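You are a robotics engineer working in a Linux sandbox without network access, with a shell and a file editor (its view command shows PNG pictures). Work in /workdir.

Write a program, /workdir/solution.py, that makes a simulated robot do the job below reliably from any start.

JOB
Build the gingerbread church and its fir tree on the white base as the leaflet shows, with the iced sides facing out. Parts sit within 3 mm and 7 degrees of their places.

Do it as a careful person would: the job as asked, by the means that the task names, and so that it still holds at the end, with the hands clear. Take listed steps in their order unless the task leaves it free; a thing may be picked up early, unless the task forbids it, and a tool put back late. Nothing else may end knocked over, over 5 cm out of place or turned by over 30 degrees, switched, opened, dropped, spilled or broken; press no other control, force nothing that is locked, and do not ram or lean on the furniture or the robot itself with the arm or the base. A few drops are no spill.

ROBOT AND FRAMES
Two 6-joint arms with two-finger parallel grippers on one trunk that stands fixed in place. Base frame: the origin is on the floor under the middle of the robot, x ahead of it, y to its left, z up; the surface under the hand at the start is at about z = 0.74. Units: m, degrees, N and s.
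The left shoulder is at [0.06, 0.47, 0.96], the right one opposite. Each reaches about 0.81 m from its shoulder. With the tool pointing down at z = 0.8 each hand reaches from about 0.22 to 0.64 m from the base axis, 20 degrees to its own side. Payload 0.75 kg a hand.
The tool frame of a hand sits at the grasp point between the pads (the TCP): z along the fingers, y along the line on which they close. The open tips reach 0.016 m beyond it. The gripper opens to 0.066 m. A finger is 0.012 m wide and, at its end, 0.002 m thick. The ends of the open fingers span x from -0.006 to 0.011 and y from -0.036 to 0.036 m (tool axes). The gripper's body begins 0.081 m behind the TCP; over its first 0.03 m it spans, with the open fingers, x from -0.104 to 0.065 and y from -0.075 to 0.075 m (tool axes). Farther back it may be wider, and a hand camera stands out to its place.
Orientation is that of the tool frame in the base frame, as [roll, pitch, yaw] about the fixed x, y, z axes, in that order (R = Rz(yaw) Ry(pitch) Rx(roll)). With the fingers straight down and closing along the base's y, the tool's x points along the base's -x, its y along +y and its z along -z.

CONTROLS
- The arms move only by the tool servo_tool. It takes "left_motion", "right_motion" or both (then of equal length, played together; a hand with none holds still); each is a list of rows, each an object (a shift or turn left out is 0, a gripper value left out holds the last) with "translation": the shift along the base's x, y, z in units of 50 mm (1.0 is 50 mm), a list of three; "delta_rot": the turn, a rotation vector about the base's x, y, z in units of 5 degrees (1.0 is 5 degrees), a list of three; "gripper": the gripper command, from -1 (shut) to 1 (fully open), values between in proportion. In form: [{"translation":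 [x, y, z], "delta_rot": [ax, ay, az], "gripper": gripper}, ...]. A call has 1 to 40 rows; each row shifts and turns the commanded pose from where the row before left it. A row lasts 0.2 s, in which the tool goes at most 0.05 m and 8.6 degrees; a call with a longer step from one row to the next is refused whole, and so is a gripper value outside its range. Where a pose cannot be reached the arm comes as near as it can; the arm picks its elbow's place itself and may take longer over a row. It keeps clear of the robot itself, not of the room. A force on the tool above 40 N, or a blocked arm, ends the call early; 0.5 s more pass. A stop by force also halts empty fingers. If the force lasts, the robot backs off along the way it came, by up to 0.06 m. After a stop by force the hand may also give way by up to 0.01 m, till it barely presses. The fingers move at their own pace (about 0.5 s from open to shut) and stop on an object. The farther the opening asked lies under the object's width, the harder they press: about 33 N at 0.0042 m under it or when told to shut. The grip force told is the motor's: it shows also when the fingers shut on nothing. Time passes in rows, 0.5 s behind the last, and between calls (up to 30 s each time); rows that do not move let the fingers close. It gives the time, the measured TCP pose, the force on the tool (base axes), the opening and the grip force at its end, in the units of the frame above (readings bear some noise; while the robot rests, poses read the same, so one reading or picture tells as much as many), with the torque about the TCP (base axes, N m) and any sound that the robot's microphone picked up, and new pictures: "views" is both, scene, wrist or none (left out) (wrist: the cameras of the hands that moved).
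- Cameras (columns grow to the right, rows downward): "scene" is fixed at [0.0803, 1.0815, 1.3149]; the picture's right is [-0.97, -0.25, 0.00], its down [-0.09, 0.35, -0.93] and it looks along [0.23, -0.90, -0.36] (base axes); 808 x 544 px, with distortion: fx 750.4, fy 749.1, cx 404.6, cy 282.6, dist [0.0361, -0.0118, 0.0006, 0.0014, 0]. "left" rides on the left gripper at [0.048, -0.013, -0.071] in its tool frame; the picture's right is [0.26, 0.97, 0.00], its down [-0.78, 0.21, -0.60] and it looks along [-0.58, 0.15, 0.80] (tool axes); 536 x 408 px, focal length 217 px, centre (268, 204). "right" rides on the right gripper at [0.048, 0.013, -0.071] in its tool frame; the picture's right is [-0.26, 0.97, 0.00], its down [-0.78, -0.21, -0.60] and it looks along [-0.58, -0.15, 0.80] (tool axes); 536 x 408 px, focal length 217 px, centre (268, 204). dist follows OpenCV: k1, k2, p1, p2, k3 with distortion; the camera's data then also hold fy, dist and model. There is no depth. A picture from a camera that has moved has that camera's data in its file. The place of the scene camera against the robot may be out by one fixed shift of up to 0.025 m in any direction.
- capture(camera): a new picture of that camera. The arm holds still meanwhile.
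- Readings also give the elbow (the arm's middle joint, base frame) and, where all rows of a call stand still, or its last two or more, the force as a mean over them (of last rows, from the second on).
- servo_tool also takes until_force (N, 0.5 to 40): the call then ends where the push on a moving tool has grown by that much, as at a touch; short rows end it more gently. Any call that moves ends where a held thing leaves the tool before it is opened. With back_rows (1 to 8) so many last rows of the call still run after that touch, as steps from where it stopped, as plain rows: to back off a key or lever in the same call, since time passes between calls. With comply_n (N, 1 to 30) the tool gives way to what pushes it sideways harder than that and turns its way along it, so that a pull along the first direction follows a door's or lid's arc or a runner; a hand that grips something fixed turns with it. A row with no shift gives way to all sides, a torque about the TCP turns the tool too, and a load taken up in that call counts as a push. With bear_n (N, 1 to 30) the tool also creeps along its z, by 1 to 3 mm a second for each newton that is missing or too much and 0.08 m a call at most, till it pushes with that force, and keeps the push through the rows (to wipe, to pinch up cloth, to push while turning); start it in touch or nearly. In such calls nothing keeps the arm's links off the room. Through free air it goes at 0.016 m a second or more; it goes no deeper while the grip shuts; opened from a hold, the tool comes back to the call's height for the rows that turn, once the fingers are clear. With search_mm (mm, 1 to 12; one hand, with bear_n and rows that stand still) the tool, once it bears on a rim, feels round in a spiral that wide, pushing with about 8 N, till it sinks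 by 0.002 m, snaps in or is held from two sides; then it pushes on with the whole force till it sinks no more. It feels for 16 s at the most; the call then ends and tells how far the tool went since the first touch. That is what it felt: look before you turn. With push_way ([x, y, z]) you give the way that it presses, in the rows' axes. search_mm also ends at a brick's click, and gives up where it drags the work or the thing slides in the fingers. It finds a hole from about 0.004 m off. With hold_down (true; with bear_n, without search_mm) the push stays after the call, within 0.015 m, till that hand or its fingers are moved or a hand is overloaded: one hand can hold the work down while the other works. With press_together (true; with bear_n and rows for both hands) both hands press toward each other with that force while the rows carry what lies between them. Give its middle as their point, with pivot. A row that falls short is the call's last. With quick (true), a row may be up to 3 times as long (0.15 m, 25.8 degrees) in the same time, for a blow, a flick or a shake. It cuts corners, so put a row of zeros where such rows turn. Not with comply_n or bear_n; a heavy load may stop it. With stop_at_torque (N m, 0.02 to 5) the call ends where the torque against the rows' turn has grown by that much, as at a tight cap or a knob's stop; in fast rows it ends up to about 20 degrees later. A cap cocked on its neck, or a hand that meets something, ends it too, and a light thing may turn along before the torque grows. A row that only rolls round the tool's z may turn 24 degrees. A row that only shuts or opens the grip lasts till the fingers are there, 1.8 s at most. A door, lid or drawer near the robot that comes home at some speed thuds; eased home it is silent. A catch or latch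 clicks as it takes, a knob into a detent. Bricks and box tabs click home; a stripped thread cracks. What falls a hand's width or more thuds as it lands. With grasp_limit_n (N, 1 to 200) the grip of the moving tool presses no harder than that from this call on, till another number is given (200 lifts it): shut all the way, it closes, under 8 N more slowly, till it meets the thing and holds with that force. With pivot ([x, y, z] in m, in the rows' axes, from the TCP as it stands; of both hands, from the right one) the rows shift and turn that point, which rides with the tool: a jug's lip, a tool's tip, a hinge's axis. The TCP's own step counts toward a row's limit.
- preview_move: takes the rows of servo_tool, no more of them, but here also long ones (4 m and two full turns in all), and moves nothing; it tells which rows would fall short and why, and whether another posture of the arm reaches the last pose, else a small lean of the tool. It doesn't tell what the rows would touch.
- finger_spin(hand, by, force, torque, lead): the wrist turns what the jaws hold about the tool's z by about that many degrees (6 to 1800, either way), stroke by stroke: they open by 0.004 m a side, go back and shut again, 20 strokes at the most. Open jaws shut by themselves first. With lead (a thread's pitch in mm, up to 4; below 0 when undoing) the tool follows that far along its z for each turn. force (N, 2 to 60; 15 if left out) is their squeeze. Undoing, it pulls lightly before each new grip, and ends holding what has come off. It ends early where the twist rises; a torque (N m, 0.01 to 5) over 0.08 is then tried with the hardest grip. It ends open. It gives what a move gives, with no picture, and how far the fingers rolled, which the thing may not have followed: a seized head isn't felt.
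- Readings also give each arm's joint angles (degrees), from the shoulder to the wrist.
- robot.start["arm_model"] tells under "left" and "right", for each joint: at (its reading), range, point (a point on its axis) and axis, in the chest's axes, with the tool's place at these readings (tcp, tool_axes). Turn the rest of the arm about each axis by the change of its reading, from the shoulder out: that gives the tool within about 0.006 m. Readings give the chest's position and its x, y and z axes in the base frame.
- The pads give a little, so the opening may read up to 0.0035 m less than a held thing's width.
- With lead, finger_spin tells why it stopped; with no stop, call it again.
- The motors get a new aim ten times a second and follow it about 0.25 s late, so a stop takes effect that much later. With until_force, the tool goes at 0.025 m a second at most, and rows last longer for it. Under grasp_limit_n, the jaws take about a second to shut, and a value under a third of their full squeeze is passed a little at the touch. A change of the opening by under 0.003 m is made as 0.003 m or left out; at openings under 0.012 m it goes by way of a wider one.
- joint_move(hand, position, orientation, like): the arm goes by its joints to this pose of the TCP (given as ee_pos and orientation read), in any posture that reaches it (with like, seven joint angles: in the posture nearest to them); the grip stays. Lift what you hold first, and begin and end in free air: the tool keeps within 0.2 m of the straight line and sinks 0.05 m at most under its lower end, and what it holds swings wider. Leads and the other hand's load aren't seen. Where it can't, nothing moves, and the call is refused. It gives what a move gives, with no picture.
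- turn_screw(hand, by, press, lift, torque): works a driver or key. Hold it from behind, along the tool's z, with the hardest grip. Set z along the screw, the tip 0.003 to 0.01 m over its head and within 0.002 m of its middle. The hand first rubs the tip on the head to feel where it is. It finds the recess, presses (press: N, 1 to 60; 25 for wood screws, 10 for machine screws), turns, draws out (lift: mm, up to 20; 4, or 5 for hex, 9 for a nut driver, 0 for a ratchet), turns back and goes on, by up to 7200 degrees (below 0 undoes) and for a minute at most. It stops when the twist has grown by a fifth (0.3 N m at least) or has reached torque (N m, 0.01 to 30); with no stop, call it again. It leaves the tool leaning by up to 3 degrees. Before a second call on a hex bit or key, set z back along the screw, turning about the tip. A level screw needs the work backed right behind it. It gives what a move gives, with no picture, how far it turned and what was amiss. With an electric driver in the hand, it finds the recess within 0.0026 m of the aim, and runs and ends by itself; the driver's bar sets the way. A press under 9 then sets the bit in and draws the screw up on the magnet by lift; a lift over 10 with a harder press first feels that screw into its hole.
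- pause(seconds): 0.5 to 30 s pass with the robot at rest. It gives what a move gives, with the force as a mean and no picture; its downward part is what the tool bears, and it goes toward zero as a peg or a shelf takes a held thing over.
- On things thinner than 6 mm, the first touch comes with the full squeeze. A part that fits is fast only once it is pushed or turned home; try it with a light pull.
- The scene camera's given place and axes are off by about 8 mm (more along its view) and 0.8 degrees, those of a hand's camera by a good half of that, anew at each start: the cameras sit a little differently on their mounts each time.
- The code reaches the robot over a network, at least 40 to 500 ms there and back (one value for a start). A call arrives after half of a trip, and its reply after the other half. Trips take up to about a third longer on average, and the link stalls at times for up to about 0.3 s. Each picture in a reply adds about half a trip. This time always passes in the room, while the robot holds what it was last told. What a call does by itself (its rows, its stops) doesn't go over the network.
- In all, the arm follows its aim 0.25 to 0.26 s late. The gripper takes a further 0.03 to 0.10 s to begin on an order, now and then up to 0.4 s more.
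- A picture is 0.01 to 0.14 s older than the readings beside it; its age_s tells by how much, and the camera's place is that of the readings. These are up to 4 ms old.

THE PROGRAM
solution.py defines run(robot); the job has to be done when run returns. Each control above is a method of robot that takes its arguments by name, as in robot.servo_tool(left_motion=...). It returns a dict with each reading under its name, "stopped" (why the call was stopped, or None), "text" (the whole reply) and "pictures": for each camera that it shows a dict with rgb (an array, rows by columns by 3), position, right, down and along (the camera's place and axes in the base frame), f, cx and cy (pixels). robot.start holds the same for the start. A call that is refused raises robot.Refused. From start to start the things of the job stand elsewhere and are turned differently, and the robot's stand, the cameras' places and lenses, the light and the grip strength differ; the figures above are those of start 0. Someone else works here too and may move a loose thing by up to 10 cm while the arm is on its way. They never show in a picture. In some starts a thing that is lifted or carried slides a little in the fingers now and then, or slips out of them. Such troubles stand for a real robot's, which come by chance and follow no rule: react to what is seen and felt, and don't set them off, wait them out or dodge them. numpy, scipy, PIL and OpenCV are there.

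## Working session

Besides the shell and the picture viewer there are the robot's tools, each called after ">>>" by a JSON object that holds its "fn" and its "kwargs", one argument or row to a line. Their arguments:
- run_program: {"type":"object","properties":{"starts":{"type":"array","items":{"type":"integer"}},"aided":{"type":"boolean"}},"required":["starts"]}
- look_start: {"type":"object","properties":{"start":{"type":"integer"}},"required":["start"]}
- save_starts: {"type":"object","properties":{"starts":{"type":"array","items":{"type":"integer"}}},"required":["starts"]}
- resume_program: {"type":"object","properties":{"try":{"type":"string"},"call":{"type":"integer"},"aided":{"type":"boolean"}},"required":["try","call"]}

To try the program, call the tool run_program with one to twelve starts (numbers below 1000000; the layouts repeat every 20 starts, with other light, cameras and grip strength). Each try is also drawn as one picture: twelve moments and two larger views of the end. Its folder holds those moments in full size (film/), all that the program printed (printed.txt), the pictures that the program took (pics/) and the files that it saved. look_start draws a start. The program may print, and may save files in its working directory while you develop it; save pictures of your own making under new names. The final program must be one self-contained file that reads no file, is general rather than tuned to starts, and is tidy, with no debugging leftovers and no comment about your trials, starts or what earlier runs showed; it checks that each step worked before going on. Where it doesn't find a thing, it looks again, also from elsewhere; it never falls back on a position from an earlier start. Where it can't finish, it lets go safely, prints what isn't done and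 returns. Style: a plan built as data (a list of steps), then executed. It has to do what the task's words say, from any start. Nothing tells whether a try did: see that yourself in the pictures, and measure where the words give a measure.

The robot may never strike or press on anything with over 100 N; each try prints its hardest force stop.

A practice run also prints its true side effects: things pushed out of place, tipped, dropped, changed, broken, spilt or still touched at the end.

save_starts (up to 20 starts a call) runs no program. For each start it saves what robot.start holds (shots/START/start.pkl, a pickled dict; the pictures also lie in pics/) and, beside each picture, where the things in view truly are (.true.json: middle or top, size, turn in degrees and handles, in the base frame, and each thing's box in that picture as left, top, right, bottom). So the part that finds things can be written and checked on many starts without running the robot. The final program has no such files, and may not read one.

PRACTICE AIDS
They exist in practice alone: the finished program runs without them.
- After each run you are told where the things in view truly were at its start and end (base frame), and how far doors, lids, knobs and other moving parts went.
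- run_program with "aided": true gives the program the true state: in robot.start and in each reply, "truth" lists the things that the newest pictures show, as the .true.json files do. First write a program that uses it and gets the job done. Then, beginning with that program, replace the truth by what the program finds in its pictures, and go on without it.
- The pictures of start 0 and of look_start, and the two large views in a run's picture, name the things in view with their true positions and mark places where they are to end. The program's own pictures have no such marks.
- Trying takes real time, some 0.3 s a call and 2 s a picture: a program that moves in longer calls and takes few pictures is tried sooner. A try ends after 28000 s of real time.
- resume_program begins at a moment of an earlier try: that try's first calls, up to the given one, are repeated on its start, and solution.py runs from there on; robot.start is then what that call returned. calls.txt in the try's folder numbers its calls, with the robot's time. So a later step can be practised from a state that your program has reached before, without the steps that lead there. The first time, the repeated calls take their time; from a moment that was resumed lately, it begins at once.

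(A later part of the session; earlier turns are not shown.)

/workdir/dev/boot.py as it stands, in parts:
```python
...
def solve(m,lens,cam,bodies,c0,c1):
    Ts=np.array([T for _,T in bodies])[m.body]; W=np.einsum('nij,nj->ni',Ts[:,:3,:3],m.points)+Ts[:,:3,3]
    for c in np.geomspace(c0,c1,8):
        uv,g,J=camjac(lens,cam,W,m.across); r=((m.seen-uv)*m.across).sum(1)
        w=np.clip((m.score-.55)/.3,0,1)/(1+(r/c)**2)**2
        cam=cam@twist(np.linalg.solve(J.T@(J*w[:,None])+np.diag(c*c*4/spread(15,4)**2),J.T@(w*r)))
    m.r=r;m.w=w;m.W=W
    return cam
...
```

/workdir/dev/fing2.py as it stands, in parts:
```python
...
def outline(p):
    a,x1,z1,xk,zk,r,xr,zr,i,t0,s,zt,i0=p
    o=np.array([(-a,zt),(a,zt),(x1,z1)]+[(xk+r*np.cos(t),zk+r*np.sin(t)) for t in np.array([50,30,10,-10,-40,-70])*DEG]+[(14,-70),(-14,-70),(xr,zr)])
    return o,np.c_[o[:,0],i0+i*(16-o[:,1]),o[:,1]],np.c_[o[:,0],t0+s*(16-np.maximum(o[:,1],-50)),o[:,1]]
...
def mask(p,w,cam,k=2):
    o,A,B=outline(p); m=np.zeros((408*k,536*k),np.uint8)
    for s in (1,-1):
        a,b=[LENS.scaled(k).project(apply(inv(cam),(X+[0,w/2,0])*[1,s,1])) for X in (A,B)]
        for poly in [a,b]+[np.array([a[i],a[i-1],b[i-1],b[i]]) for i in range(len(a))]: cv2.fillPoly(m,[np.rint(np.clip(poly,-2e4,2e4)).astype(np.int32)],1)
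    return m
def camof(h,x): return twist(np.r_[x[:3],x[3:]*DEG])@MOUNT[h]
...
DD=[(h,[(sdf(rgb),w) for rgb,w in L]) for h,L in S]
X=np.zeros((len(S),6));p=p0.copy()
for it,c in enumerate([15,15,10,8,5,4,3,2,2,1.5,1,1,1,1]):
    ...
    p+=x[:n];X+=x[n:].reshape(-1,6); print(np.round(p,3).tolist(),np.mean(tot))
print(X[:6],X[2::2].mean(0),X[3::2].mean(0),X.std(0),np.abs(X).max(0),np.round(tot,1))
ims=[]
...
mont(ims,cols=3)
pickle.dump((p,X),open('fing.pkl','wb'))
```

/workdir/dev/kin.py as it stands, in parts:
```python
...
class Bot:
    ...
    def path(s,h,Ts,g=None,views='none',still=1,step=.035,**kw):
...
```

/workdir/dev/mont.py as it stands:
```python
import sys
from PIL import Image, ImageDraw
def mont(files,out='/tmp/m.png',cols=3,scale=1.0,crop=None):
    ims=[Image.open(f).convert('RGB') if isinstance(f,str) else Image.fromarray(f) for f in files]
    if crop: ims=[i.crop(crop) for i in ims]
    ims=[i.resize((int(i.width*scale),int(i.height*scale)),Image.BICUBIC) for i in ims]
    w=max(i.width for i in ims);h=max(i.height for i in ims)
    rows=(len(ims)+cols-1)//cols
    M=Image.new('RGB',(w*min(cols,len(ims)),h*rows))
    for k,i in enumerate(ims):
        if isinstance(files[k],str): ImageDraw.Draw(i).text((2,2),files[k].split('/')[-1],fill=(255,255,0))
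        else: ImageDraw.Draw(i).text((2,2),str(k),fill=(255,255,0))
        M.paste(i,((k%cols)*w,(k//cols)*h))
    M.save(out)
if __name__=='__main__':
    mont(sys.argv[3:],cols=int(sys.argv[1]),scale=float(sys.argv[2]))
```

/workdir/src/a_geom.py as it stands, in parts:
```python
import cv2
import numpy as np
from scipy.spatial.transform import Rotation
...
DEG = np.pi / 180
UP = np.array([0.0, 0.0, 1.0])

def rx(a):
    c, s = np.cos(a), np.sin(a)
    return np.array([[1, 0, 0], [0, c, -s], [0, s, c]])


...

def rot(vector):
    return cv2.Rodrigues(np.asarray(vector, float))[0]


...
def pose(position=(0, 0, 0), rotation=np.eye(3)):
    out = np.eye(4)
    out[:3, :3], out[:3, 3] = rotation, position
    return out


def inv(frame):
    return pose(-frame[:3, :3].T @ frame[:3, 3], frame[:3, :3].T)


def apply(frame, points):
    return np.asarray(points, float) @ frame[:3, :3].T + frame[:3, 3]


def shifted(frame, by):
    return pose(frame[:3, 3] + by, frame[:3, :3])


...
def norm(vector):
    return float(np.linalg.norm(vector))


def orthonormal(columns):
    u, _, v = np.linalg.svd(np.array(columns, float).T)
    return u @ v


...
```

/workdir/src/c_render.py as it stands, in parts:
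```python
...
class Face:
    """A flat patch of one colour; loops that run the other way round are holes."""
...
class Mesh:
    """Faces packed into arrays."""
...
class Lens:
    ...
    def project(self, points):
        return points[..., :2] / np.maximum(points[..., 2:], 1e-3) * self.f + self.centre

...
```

View /tmp/m.png

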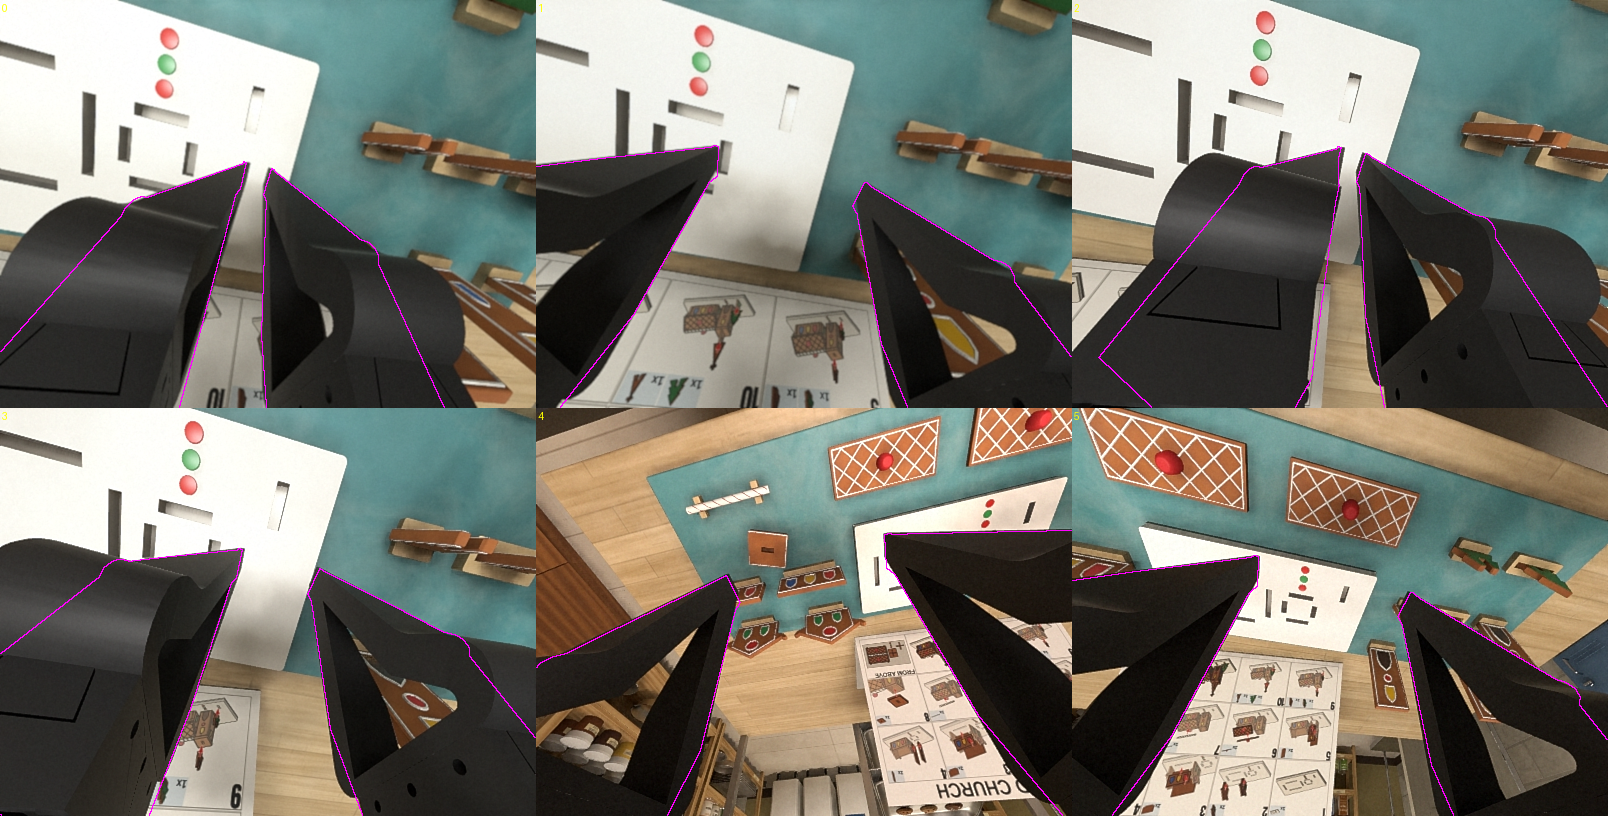

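```bash
cd /workdir/dev && export OPENBLAS_NUM_THREADS=1 && python3 - <<'E'
s=open('fing2.py').read()
a=s.index('X=np.zeros((len(S),6))'); b=s.index('print(X[:6]')
s=s[:a]+'''p,X=pickle.load(open('fing.pkl','rb')); p=np.array([6.5,16,-24,20,-40,8,-21,-45,.04,1.2,.42,16.,0]); p0=p.copy()
def soft(p,w,cam,sg):
    m=cv2.resize(mask(p,w,cam,2).astype(np.float32),None,fx=.25,fy=.25,interpolation=cv2.INTER_AREA); return cv2.GaussianBlur(m,(0,0),sg)[55:185].ravel()
use=range(16)
for it,sg in enumerate([6,4,3,2,2,1.5,1,1,1,1]):
    n=len(p);H=np.zeros((n+X.size,)*2);b=np.zeros(len(H));tot=[];E=np.r_[[.4]*8,.008,.3,.008,.4,.3]
    for j in use:
      h,D=DD[j]
      for d,wd in D:
        T=cv2.GaussianBlur(cv2.resize((d<.4).astype(np.float32),None,fx=.25,fy=.25,interpolation=cv2.INTER_AREA),(0,0),sg)[55:185].ravel()
        m0=soft(p,wd,camof(h,X[j]),sg); k=(m0>.05)&(m0<.95); r=(m0-T)[k]
        J=np.array([(soft(p+e*E,wd,camof(h,X[j]),sg)-soft(p-e*E,wd,camof(h,X[j]),sg))[k]/(2*e@E) for e in np.eye(n)]+[(soft(p,wd,camof(h,X[j]+e*.2),sg)-soft(p,wd,camof(h,X[j]-e*.2),sg))[k]/.4 for e in np.eye(6)]).T
        w=5/(1+(r/.3)**2)**2/sg; ix=np.r_[:n,n+6*j:n+6*j+6]; H[np.ix_(ix,ix)]+=J.T@(J*w[:,None]); b[ix]-=J.T@(w*r); tot.append(np.median(np.abs(r)))
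    sd=np.r_[[4]*8,.05,1,.1,.02,.01,np.tile([3,3,3,.3,.3,.3],len(S))]; x=np.linalg.solve(H+np.diag(1/sd**2),b-np.r_[p-p0,X.ravel()]/sd**2)
    p+=x[:n];X+=x[n:].reshape(-1,6); print(np.round(p,3).tolist(),np.mean(tot))
X=X[:16]
'''+s[b:].replace("'fing.pkl','wb'","'fing3.pkl','wb'")
open('fing3.py','w').write(s)
E
time python3 fing3.py; python3 armfit.py
```

```text
[5.625, 17.074, -24.563, 17.178, -40.446, 8.579, -21.398, -49.787, 0.068, 1.567, 0.419, 15.999, 0.003] 0.15789673
[4.937, 15.591, -27.185, 14.745, -42.179, 9.132, -24.819, -52.836, 0.085, 0.796, 0.421, 15.998, 0.006] 0.107000194
[4.565, 15.099, -28.533, 14.819, -43.273, 8.443, -27.339, -53.419, 0.096, 1.369, 0.412, 15.995, 0.008] 0.076415874
[4.355, 14.832, -28.859, 14.791, -44.143, 8.217, -28.266, -53.836, 0.099, 1.64, 0.405, 15.99, 0.011] 0.07624246
[4.24, 14.852, -29.477, 15.057, -45.095, 7.848, -28.743, -54.075, 0.101, 1.83, 0.4, 15.993, 0.01] 0.06285329
[4.195, 14.869, -29.83, 15.265, -45.856, 7.661, -28.872, -53.961, 0.101, 1.972, 0.396, 15.989, 0.011] 0.071426526
[4.171, 14.962, -30.244, 15.473, -46.46, 7.52, -28.853, -54.122, 0.101, 2.068, 0.394, 15.978, 0.016] 0.090192534
[4.095, 15.007, -30.756, 15.688, -47.066, 7.393, -28.912, -54.191, 0.101, 2.18, 0.391, 15.979, 0.012] 0.08641219
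[4.114, 15.138, -31.345, 15.777, -47.562, 7.365, -29.014, -54.192, 0.101, 2.182, 0.39, 15.98, 0.014] 0.08109009
[4.077, 15.239, -32.215, 15.646, -48.061, 7.479, -29.129, -54.327, 0.101, 2.036, 0.391, 15.973, 0.016] 0.07898287
[[ 0.3201  5.2495 -1.6726 -0.5593 -0.1215 -0.5247]
 [-7.5356 -2.8049 -5.0959 -0.2473 -0.201   0.114 ]
 [-7.5304 -3.0595  1.1334  0.1125 -0.3855  0.2449]
 [-9.9725 -2.7747  1.8638  0.3817 -0.1438  0.5563]
 [-0.4704 -0.4341 -9.9992 -0.3338  0.2135  0.6268]
 [-5.1586 -2.7886 -2.7587  0.0776 -0.4078  0.4625]] [-3.778  -0.165  -1.5524 -0.2434 -0.0904  0.1028] [-5.6866 -2.1709  2.6987  0.0552 -0.4002  0.5288] [3.6263 3.2655 4.6446 0.3096 0.2892 0.4148] [10.5179  5.9001  9.9992  0.6865  0.6831  0.9876] [0.1 0.1 0.1 0.1 0.1 0.  0.  0.2 0.2 0.1 0.1 0.1 0.1 0.1 0.1 0.1 0.1 0.1 0.1 0.1 0.1 0.1 0.1 0.1 0.1 0.1 0.1 0.1]
left [ 1.11  0.47 -0.38 -1.71  2.26  2.12] [-0.   -0.01 -0.21 -0.33  0.4  -0.  ] [ 5.94 -1.82 -0.59  0.15  0.08  0.05]
right [-0.15 -0.36  0.2   0.69 -0.57  6.3 ] [ 0.    0.    0.07  0.09 -0.06  0.  ] [ 1.31  0.67 -1.19 -0.06  0.15  0.15]
real	0m17.281s
user	0m16.941s
sys	0m0.328s
```

View /tmp/m.png

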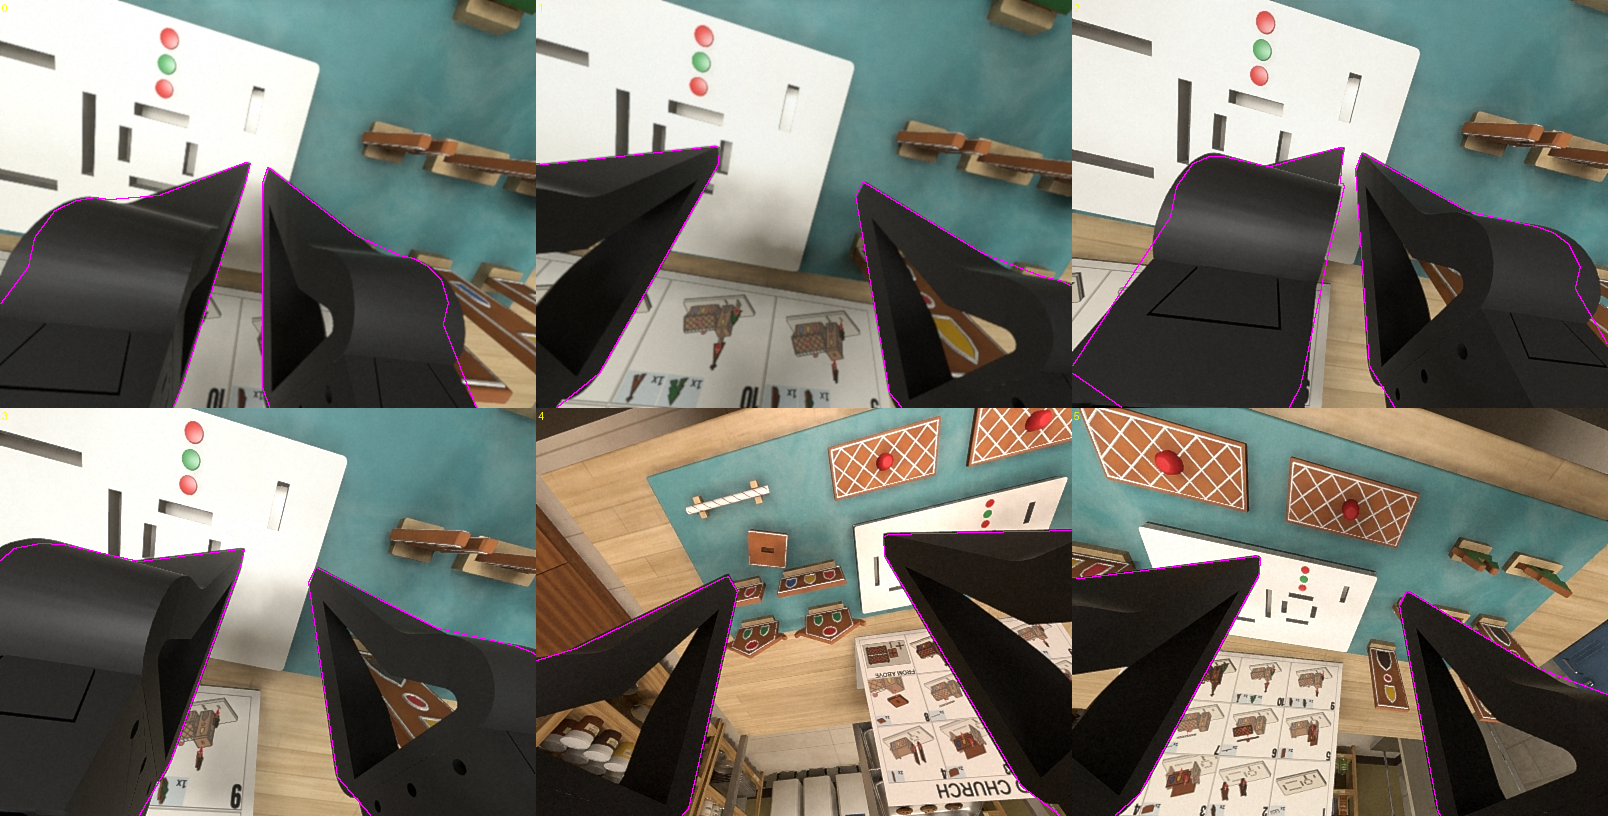

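```bash
cd /workdir && df -h . | tail -1 && python3 - <<'E'
p='src/a_geom.py'; s=open(p).read()
a=s.index('def rx(a):'); b=s.index('def rot(vector)')
s=s[:a]+'''def about(axis, angle):
    """Rotation matrices about a coordinate axis, for one angle or many."""
    i, j = (axis + 1) % 3, (axis + 2) % 3
    out = np.zeros(np.shape(angle) + (3, 3))
    out[..., axis, axis] = 1
    out[..., i, i] = out[..., j, j] = np.cos(angle)
    out[..., j, i], out[..., i, j] = np.sin(angle), -np.sin(angle)
    return out


rx, ry, rz = (partial(about, axis) for axis in range(3))


'''+s[b:]
s=s.replace('import cv2\n','from functools import partial\n\nimport cv2\n',1)
s=s.replace('''    out = np.eye(4)
    out[:3, :3], out[:3, 3] = rotation, position
    return out
''','''    out = np.zeros(np.broadcast_shapes(np.shape(position)[:-1], np.shape(rotation)[:-2]) + (4, 4))
    out[..., :3, :3], out[..., :3, 3], out[..., 3, 3] = rotation, position, 1
    return out


def at(x, y, z=0.0, yaw=0.0):
    """An upright pose; the yaw is in degrees."""
    return pose((x, y, z), rz(yaw * DEG))
''')
s=s.replace('''    return np.asarray(points, float) @ frame[:3, :3].T + frame[:3, 3]
''','''    turned = np.asarray(points, float) @ np.swapaxes(frame[..., :3, :3], -1, -2)
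    return turned + (frame[:3, 3] if frame.ndim == 2 else frame[..., None, :3, 3])
''')
s=s.replace("return pose(frame[:3, 3] + by, frame[:3, :3])","return pose(frame[..., :3, 3] + by, frame[..., :3, :3])")
open(p,'w').write(s)
E
cat > src/e_shapes.py <<'E'
from d_match import *  # DEV

# ---------------------------------------------------------------- the shapes of the kit
# A standing part's frame is at the middle of its lower edge: x along it, z up, the icing towards -y.

BROWN, WHITE, TEAL, WOOD = (150, 85, 45), (215, 213, 205), (75, 125, 125), (180, 155, 112)
RED, GREEN, YELLOW, BLUE = (175, 30, 35), (40, 115, 50), (190, 150, 20), (40, 85, 160)
CHOCOLATE, SHADOW = (58, 42, 38), (130, 128, 122)
THICK, SLOT, TAB = 7.7, 8.7, 12.0  # a plate's thickness, a slot's width, a tab's height
BASE_TOP = 18.0
FLOOR = BASE_TOP - TAB


def rectangle(width, height, x=0.0, y=0.0):
    return np.array([[-1, -1], [1, -1], [1, 1], [-1, 1]]) * [width / 2, height / 2] + [x, y]


def circle(radius, x=0.0, y=0.0):
    angles = np.arange(16) * np.pi / 8
    return np.c_[np.cos(angles), np.sin(angles)] * radius + [x, y]


def mirrored(*half):
    half = np.array(half, float)
    return np.vstack([half, (half[half[:, 0] > 0] * [-1, 1])[::-1]])


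def arch(half, sill, spring, tip, x=0.0):
    return mirrored((half, sill), (half, spring), (0.74 * half, 0.44 * spring + 0.56 * tip), (0, tip)) + [x, 0]


def tabbed(tab, *rest):
    return mirrored((tab / 2, 0), (tab / 2, TAB), (rest[0][0], TAB), *rest)


def inset(loop, by):
    runs = np.roll(loop, -1, 0) - loop
    inward = runs[:, ::-1] * [-1, 1] / np.linalg.norm(runs, axis=1)[:, None]
    before = np.roll(inward, 1, 0)
    return loop + by * (inward + before) / np.maximum(1 + (inward * before).sum(1), 0.4)[:, None]


def lifted(loop, z):
    return np.c_[loop, np.full(len(loop), z)]


def band(lower, upper, colour):
    corners = zip(lower, np.roll(lower, -1, 0), np.roll(upper, -1, 0), upper)
    return [Face([quad], colour) for quad in corners]


def slab(outline, bottom, top, colour, side=None, pockets=(), floor=0.0, inside=None):
    faces = [Face([lifted(outline, top)] + [lifted(p[::-1], top) for p in pockets], colour),
             Face([lifted(outline[::-1], bottom)], colour)]
    faces += band(lifted(outline, bottom), lifted(outline, top), side or colour)
    for pocket in pockets:
        faces += band(lifted(pocket[::-1], floor), lifted(pocket[::-1], top), inside)
        faces.append(Face([lifted(pocket, floor)], inside))
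    return faces


def lathed(profile, colour):
    rings = [lifted(circle(radius), z) for radius, z in profile]
    ends = [Face([rings[-1]], colour), Face([rings[0][::-1]], colour)]
    return [face for lower, upper in zip(rings, rings[1:]) for face in band(lower, upper, colour)] + ends


def piping(loop, z):
    """A line of white icing along a loop."""
    crest = lifted(loop, z + 1.3)
    return band(lifted(inset(loop, -0.6), z), crest, WHITE) + band(crest, lifted(inset(loop, 0.6), z), WHITE)


def moved(faces, frame):
    return [Face([apply(frame, loop) for loop in f.loops], f.colour, frame[:3, :3] @ f.normal) for f in faces]


def plate(outline, border=None, windows=(), coat=None, both_sides=False):
    half = THICK / 2
    lines = ([] if border is None else [border]) + [loop for loop, _ in windows]
    patches = list(windows) + ([(inset(outline, 0.9), coat)] if coat else [])
    icing = [face for loop in lines for face in piping(loop, half)]
    icing += [Face([lifted(loop, half + 0.3)], colour) for loop, colour in patches]
    if both_sides:
        icing += moved(icing, pose(rotation=ry(np.pi)))
    return moved(slab(outline, -half, half, BROWN) + icing, pose(rotation=rx(np.pi / 2)))


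def wall(width, height, tab, *windows):
    border = mirrored((width / 2 - 2.9, 15.5), (width / 2 - 2.9, height - 2.5))
    return plate(tabbed(tab, (width / 2, height)), border, windows)


def lattice(half_x, half_y, z):
    """The roof's crossing lines of icing."""
    faces = []
    for middle, slope in product(np.arange(-84, 85, 28), (-1, 1)):
        xs = np.clip([middle - half_y, middle + half_y], -half_x, half_x)
        (a, b), side = np.c_[xs, slope * (xs - middle)], np.array([-slope, 1]) * 0.6
        faces.append(Face([lifted([a - side, b - side, b + side, a + side], z)], WHITE))
    return faces


def upright(*bands):
    """Boxes (middle, half size) around a plate, from (half width, bottom, top)."""
    return [((0, 0, (low + high) / 2), (half, 4.5, (high - low) / 2)) for half, low, high in bands]


class Shape:
    """How a thing looks, the boxes that enclose it and the stand that it comes on."""

    def __init__(self, name, faces, boxes, stand=None, raised=0.0):
        self.name, self.mesh, self.boxes = name, Mesh(faces), np.array(boxes, float)
        self.stand, self.raised = stand, raised


def holder(tab, height=TAB):
    faces = slab(rectangle(tab + 13.8, 28), 0, height, WOOD, (125, 115, 80),
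                 [rectangle(tab + 1.2, SLOT)], 0.1, (80, 62, 40))
    return Shape("holder", faces, [((0, 0, height / 2), (tab / 2 + 7, 14, height / 2))])


NAVE, TOWER, TREE = 58.0, -50.0, (-112.0, -45.0)  # where they stand on the base
BASE_SLOTS = [rectangle(SLOT, 31.1, *TREE)] + [slot for k in (-1, 1) for slot in (
    rectangle(SLOT, 57.1, NAVE + 61 * k), rectangle(81.1, SLOT, NAVE, 41 * k),
    rectangle(SLOT, 25.1, TOWER + 23 * k), rectangle(37.1, SLOT, TOWER, 26 * k))]

MAT = Shape("mat", [Face([lifted(rectangle(1400, 2000), 0)], TEAL)], [((0, 0, -50), (700, 1000, 50))])
BASE = Shape(
    "base",
    slab(rectangle(300, 170), 0, BASE_TOP, WHITE, (150, 160, 155), BASE_SLOTS, FLOOR, SHADOW)
    + [Face([lifted(circle(6.1, TOWER, -43 - 15 * k), BASE_TOP + 0.5)], colour)
       for k, colour in enumerate((RED, GREEN, RED))],
    [((0, 0, 9), (150, 85, 9))])
GABLE = Shape(
    "gable wall",
    plate(tabbed(56, (44.9, 50.8), (59.2, 58), (65.8, 67.4), (60.2, 70), (54.8, 64.8), (0, 104)),
          mirrored((42.1, 15.5), (42.1, 70.9), (0, 100.4)),
          [(circle(12, 0, 76.6), RED)] + [(arch(8, 24.5, 41, 54.5, x), GREEN) for x in (-18, 18)]),
    upright((28, 0, 12), (45, 12, 78), (66, 52, 70), (30, 78, 90), (13, 90, 102)), holder(56))
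LONG_WALL = Shape(
    "long wall",
    wall(112, 70, 80, *[(arch(9, 25.4, 43.1, 58.4, x), colour) for x, colour in ((-33, RED), (0, YELLOW), (33, BLUE))]),
    upright((40, 0, 12), (56, 12, 70)), holder(80))
NARROW_WALL = Shape(
    "narrow tower wall",
    wall(42, 127, 24, (arch(8.1, 90.5, 104.4, 117.6), YELLOW), (arch(4.9, 37.5, 57, 65.4), BLUE)),
    upright((12, 0, 12), (21, 12, 127)), holder(24))
WIDE_WALL = Shape(
    "wide tower wall",
    wall(54, 127, 36, (arch(8.1, 90.5, 104.4, 117.6), YELLOW), (circle(6.5, 0, 75.7), RED),
         (arch(13, 17.5, 38.5, 60.5), CHOCOLATE)),
    upright((18, 0, 12), (27, 12, 127)), holder(36))
ROOF = Shape(
    "roof",
    slab(rectangle(146, 66), 0, 8, BROWN) + piping(rectangle(138.2, 58.2), 8) + lattice(69, 29, 9)
    + lathed([(10.4, 8), (9.8, 18), (8, 23), (3.8, 25)], RED),
    [((0, 0, 4), (73, 33, 4)), ((0, 0, 16), (8, 8, 9))])
STICK = Shape(
    "peppermint stick",
    moved(lathed([(5, -65), (5, 65)], WHITE), pose(rotation=ry(np.pi / 2))),
    [((0, 0, 0), (65, 4.5, 4.5))],
    Shape("cradle", [face for x in (-45, 45) for face in slab(rectangle(10, 30, x), 0, 12.7, WOOD, (125, 115, 80))],
          [((x, 0, 6.5), (5, 15, 6.5)) for x in (-45, 45)]), raised=13.0)
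LID = Shape(
    "tower lid",
    slab(rectangle(58, 64), 7, 15, BROWN, None, [rectangle(SLOT, 21.1)], 7, (80, 42, 22))
    + piping(rectangle(55, 61), 15) + slab(rectangle(36, 42), 0, 7, BROWN),
    [((0, 0, 11), (29, 32, 4)), ((0, 0, 3.5), (18, 21, 3.5))])
TREE_FOOT = Shape(
    "fir tree foot",
    plate(mirrored((15, 0), (15, 12), (29, 12), (15.5, 33.5), (23.6, 33.5), (12.4, 55), (4.7, 55), (4.7, 34.5)),
          coat=GREEN, both_sides=True),
    upright((15, 0, 12), (29, 12, 22), (23, 22, 42), (17, 42, 55)), holder(30))
TREE_TOP = Shape(
    "fir tree top",
    plate(mirrored((4.7, 23.5), (4.7, 0), (29, 0), (15.5, 21.5), (23.6, 21.5), (12.2, 43.5), (17.6, 43.5), (0, 74)),
          coat=GREEN, both_sides=True),
    upright((29, 0, 10), (23, 10, 30), (17, 30, 54), (9, 54, 74)), holder(58))
SPIRE_FOOT = Shape(
    "spire foot",
    plate(mirrored((10, 0), (10, 7.5), (25, 7.5), (12.3, 57.5), (4.6, 57.5), (4.6, 32.6)),
          mirrored((22.4, 10), (10.9, 56), (6.3, 56), (6.3, 31.2)), both_sides=True),
    upright((10, 0, 7.5), (25, 7.5, 30), (19, 30, 57.5)), holder(20, 7.5))
SPIRE_TOP = Shape(
    "spire top",
    plate(mirrored((4.5, 26.6), (4.5, 0), (25, 0), (3.9, 81.2), (3.9, 92.3), (11.8, 92.3), (11.8, 100),
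                   (3.9, 100), (3.9, 109)),
          mirrored((6.4, 27.6), (6.4, 2), (22.5, 2), (2, 82), (2, 94.3), (9.9, 94.3), (9.9, 98.4),
                   (2, 98.4), (2, 107.1)), both_sides=True),
    upright((25, 0, 25), (19, 25, 55), (12, 55, 109)), holder(50))
E
sed -i 's/^from functools import partial/from functools import partial\nfrom itertools import product/' src/a_geom.py
cat > src/f_kin.py <<'E'
from e_shapes import *  # DEV

# ---------------------------------------------------------------- the robot's own geometry

SIDE = {"left": 1, "right": -1}
UPPER_ARM, FOREARM, HAND = np.array([60.0, 0, 300]), 300.0, 199.7
CRANK = np.arctan2(UPPER_ARM[0], UPPER_ARM[2])
LOWEST, HIGHEST = np.array([-150, -95, 30, -150, 16, -168]) * DEG, np.array([150, 66, 160, 150, 120, 168]) * DEG
DOWN = np.diag([-1.0, 1.0, -1.0])
WIDEST = 66.0
FINGER = np.array([(0.1, 16), (8.3, 16), (19.4, -32), (24.7, -42.3), (27.3, -46.8), (27.3, -49.5), (25.7, -53),
                   (18, -70), (-10, -70), (-25, -54)])  # its outline in the tool's x and z


def shoulder(hand):
    return np.array([60.0, 470.0 * SIDE[hand], 960.0])


def camera_mount(hand):
    s = SIDE[hand]
    axes = [[0.2555 * s, 0.9668, 0], [-0.776, 0.205 * s, -0.5966], [-0.5768, 0.1525 * s, 0.8025]]
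    return pose((48, -12.8 * s, -71.2), orthonormal(axes))


def chain(hand, q):
    """For joint angles (one set or many): the tool's pose, and a point and direction of each axis."""
    q = np.moveaxis(np.asarray(q, float), -1, 0)
    waist = rz(q[0])
    upper = waist @ ry(q[1])
    fore = upper @ ry(q[2] - np.pi / 2)
    rolled = fore @ rx(q[3])
    last = rolled @ ry(q[4]) @ rx(q[5])
    elbow = shoulder(hand) + upper @ UPPER_ARM
    root, wrist = np.broadcast_to(shoulder(hand), elbow.shape), elbow + FOREARM * fore[..., 0]
    axes = [waist[..., 2], waist[..., 1], waist[..., 1], fore[..., 0], rolled[..., 1], last[..., 0]]
    tool = pose(wrist + HAND * last[..., 0], last @ ry(np.pi / 2))
    return tool, np.stack([root, root, elbow, wrist, wrist, wrist], -2), np.stack(axes, -2)


def joints(hand, tool):
    """The joint angles for tool poses; out of reach, the elbow comes out straight."""
    wrist = tool[..., :3, 3] - HAND * tool[..., :3, 2] - shoulder(hand)
    out, upper = np.hypot(wrist[..., 0], wrist[..., 1]), norm(UPPER_ARM)
    bend = np.arccos(np.clip(((wrist ** 2).sum(-1) - upper ** 2 - FOREARM ** 2) / (2 * upper * FOREARM), -1, 1))
    waist = np.arctan2(wrist[..., 1], wrist[..., 0])
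    lean = np.arctan2(out, wrist[..., 2]) - np.arctan2(FOREARM * np.sin(bend), upper + FOREARM * np.cos(bend))
    rest = ry(np.pi / 2 - lean - bend) @ rz(-waist) @ tool[..., :3, :3] @ ry(-np.pi / 2)
    return np.stack([waist, lean - CRANK, bend + CRANK, np.arctan2(rest[..., 1, 0], -rest[..., 2, 0]),
                     np.arccos(np.clip(rest[..., 0, 0], -1, 1)), np.arctan2(rest[..., 0, 1], rest[..., 0, 2])], -1)


def leeway(q):
    """Degrees that the tightest joint has left; negative where the pose is not to be used."""
    return np.minimum(q - LOWEST, HIGHEST - q).min(-1) / DEG


def gravity_torques(hand, q):
    """Roughly what each joint bears of the arm's weight, in N m."""
    tool, points, axes = chain(hand, q)
    root, elbow, wrist = (points[..., k, :] for k in (1, 2, 3))
    links = ((root + elbow) / 2, 2), ((elbow + wrist) / 2, 3), (wrist + 85 * tool[..., :3, 2], 6)
    return sum((axes * np.cross(centre[..., None, :] - points, -0.008 * UP)).sum(-1) * (np.arange(6) < carried)
               for centre, carried in links)


def finger_sides(opening):
    """The outlines of the inner and the outer side of both fingers, in the tool's frame."""
    back = 16 - FINGER[:, 1]
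    sides = [np.c_[FINGER[:, 0], opening / 2 + y, FINGER[:, 1]] for y in (0.1 * back, 2 + 0.39 * np.minimum(back, 72))]
    return np.array([[side * [1, sign, 1] for side in sides] for sign in (1, -1)])


def hand_balls(opening):
    """Balls (x, y, z, radius) that stand for the fingers, the gripper's body and its cameras."""
    balls = [(48, 0, -82, 28), (-55, 0, -115, 30), (-88, 0, -115, 32), (0, 0, -135, 36), (0, 0, -175, 36)]
    balls += [(x, y, -88, 20) for x in (-12, 20) for y in (-57, -28, 0, 28, 57)]
    for back in (0, 5, 11, 18, 26, 36, 48, 62):
        xs = np.linspace(-0.36 * back, 8.3 + 0.23 * back + 5 * (back > 50), 2 + back // 14)
        for x, y, sign in product(xs, (0.1 * back, 2 + 0.39 * back), (-1, 1)):
            balls.append((x, sign * (opening / 2 + y), 16 - back, 0.03 * back))
    return np.array(balls, float)


def finger_mask(lens, camera, opening):
    """Which pixels the fingers cover, for a camera given in the tool's frame."""
    mask = np.zeros((lens.height, lens.width), np.uint8)
    for inner, outer in lens.project(apply(inv(camera), finger_sides(opening))):
        for polygon in [inner, outer, *np.stack([inner, np.roll(inner, 1, 0), np.roll(outer, 1, 0), outer], 1)]:
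            cv2.fillPoly(mask, [np.rint(np.clip(polygon, -2e4, 2e4)).astype(np.int32)], 1)
    return mask


def seat_of_camera(hand, lens, rgb, opening):
    """The camera's pose on the hand, from where the dark fingers show in its picture."""
    light = np.log(np.clip(rgb.max(2), 25, 130).astype(np.float32))
    shares = np.linspace(0, 1, 12)[:, None]
    tails, runs = [], []
    for inner, outer in finger_sides(opening):
        for a, b, length in ((outer[1], outer[2], 0.7), (inner[0], inner[-1], 0.9), (inner[0], inner[1], 1.0)):
            tails.append(a + (b - a) * length * shares)
            runs.append(np.tile((b - a) / norm(b - a), (len(shares), 1)))
    tails, runs, camera = np.vstack(tails), np.vstack(runs), camera_mount(hand)
    here, ahead = (lens.project(apply(inv(camera), points)) for points in (tails, tails + runs))
    outward = (ahead - here)[:, ::-1] * [-1, 1] / np.linalg.norm(ahead - here, axis=1)[:, None]
    outward *= np.repeat([-1, 1, -1, 1, -1, 1], len(shares))[:, None]
    for step, count, blur in ((1.5, 8, 3.0), (0.5, 4, 1.5), (0.15, 4, 0.8)):
        shifts = np.array(list(product(range(-count, count + 1), repeat=3))) * step
        pixels = lens.project(apply(inv(camera), tails - shifts[:, None]))
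        soft = cv2.GaussianBlur(light, (0, 0), blur)
        outside, inside = (cv2.remap(soft, (pixels + k * blur * outward).astype(np.float32), None, cv2.INTER_LINEAR,
                                     borderMode=cv2.BORDER_REPLICATE) for k in (1, -1))
        camera = shifted(camera, shifts[np.argmax((outside - inside).sum(1))])
    return camera
E
cat > dev/t9.py <<'E'
import sys; sys.path[:0]=['/workdir/src','/workdir/dev']
from f_kin import *
import pickle,time
from mont import mont
np.set_printoptions(precision=1,suppress=True,linewidth=200)
LENS=Lens(216.9,267.5,203.5,536,408)
S=pickle.load(open('/tmp/S.pkl','rb')); p,X=pickle.load(open('fing3.pkl','rb')); A=[];ims=[]
for j,(h,L) in enumerate(S):
    for rgb,w in L[-3:]:
        c=seat_of_camera(h,LENS,rgb,w); d=c[:3,3]-camera_mount(h)[:3,3]; A.append(d)
        if j<16: print(j,h,w,d,X[j,:3]+[4.2,0,0])
    m=finger_mask(LENS,c,w); im=rgb.copy(); im[m!=cv2.erode(m,np.ones((5,5),np.uint8))]=(255,0,255); ims.append(im)
print(np.mean(A,0),np.std(A,0)); mont(ims,cols=7,scale=.45,crop=(0,100,536,408))
E
cd dev && python3 t9.py
```

```text
/dev/vda        252G  1.9G   80G   3% /
0 left 46.1 [3.8 5.5 0.4] [ 4.5  5.2 -1.7]
0 left 58.0 [3.7 5.5 0.6] [ 4.5  5.2 -1.7]
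0 left 66.10000000000001 [ 4.1  5.3 -0.5] [ 4.5  5.2 -1.7]
1 left 46.1 [-3.6 -2.8 -4.5] [-3.3 -2.8 -5.1]
1 left 58.0 [-3.8 -3.  -4.3] [-3.3 -2.8 -5.1]
1 left 66.10000000000001 [-3.6 -3.  -4.5] [-3.3 -2.8 -5.1]
2 left 66.0 [-3.5 -3.2  2.2] [-3.3 -3.1  1.1]
3 right 66.0 [-6.  -3.3  1.2] [-5.8 -2.8  1.9]
4 left 66.0 [  3.6  -0.7 -10. ] [  3.7  -0.4 -10. ]
5 right 66.0 [-1.  -3.2 -3. ] [-1.  -2.8 -2.8]
6 left 66.0 [-4.4 -0.2 -2.3] [-4.1 -0.2 -3.4]
7 right 66.0 [-2.3 -6.   6.8] [-2.  -5.9  5.9]
8 left 66.0 [3.  2.8 1.8] [3.3 2.6 1.1]
9 right 66.0 [-7.4  1.8 14.6] [-6.3  1.   9.5]
10 left 66.0 [3.9 5.5 0.5] [ 4.1  5.4 -0.3]
11 right 66.0 [ 0.1  1.2 -0.8] [ 0.   1.3 -1.4]
12 left 66.0 [-3.1 -0.3  8.3] [-2.2  0.   5.2]
13 right 66.0 [-0.5 -2.5  1.8] [-0.6 -2.3  2.5]
14 left 66.0 [ 1.4 -5.5 -4.2] [ 1.4 -5.5 -4.5]
15 right 66.0 [ 5.  -4.5  2.5] [ 5.2 -3.7  3.2]
[-0.4 -0.6  1.3] [4.  3.6 4.9]
```

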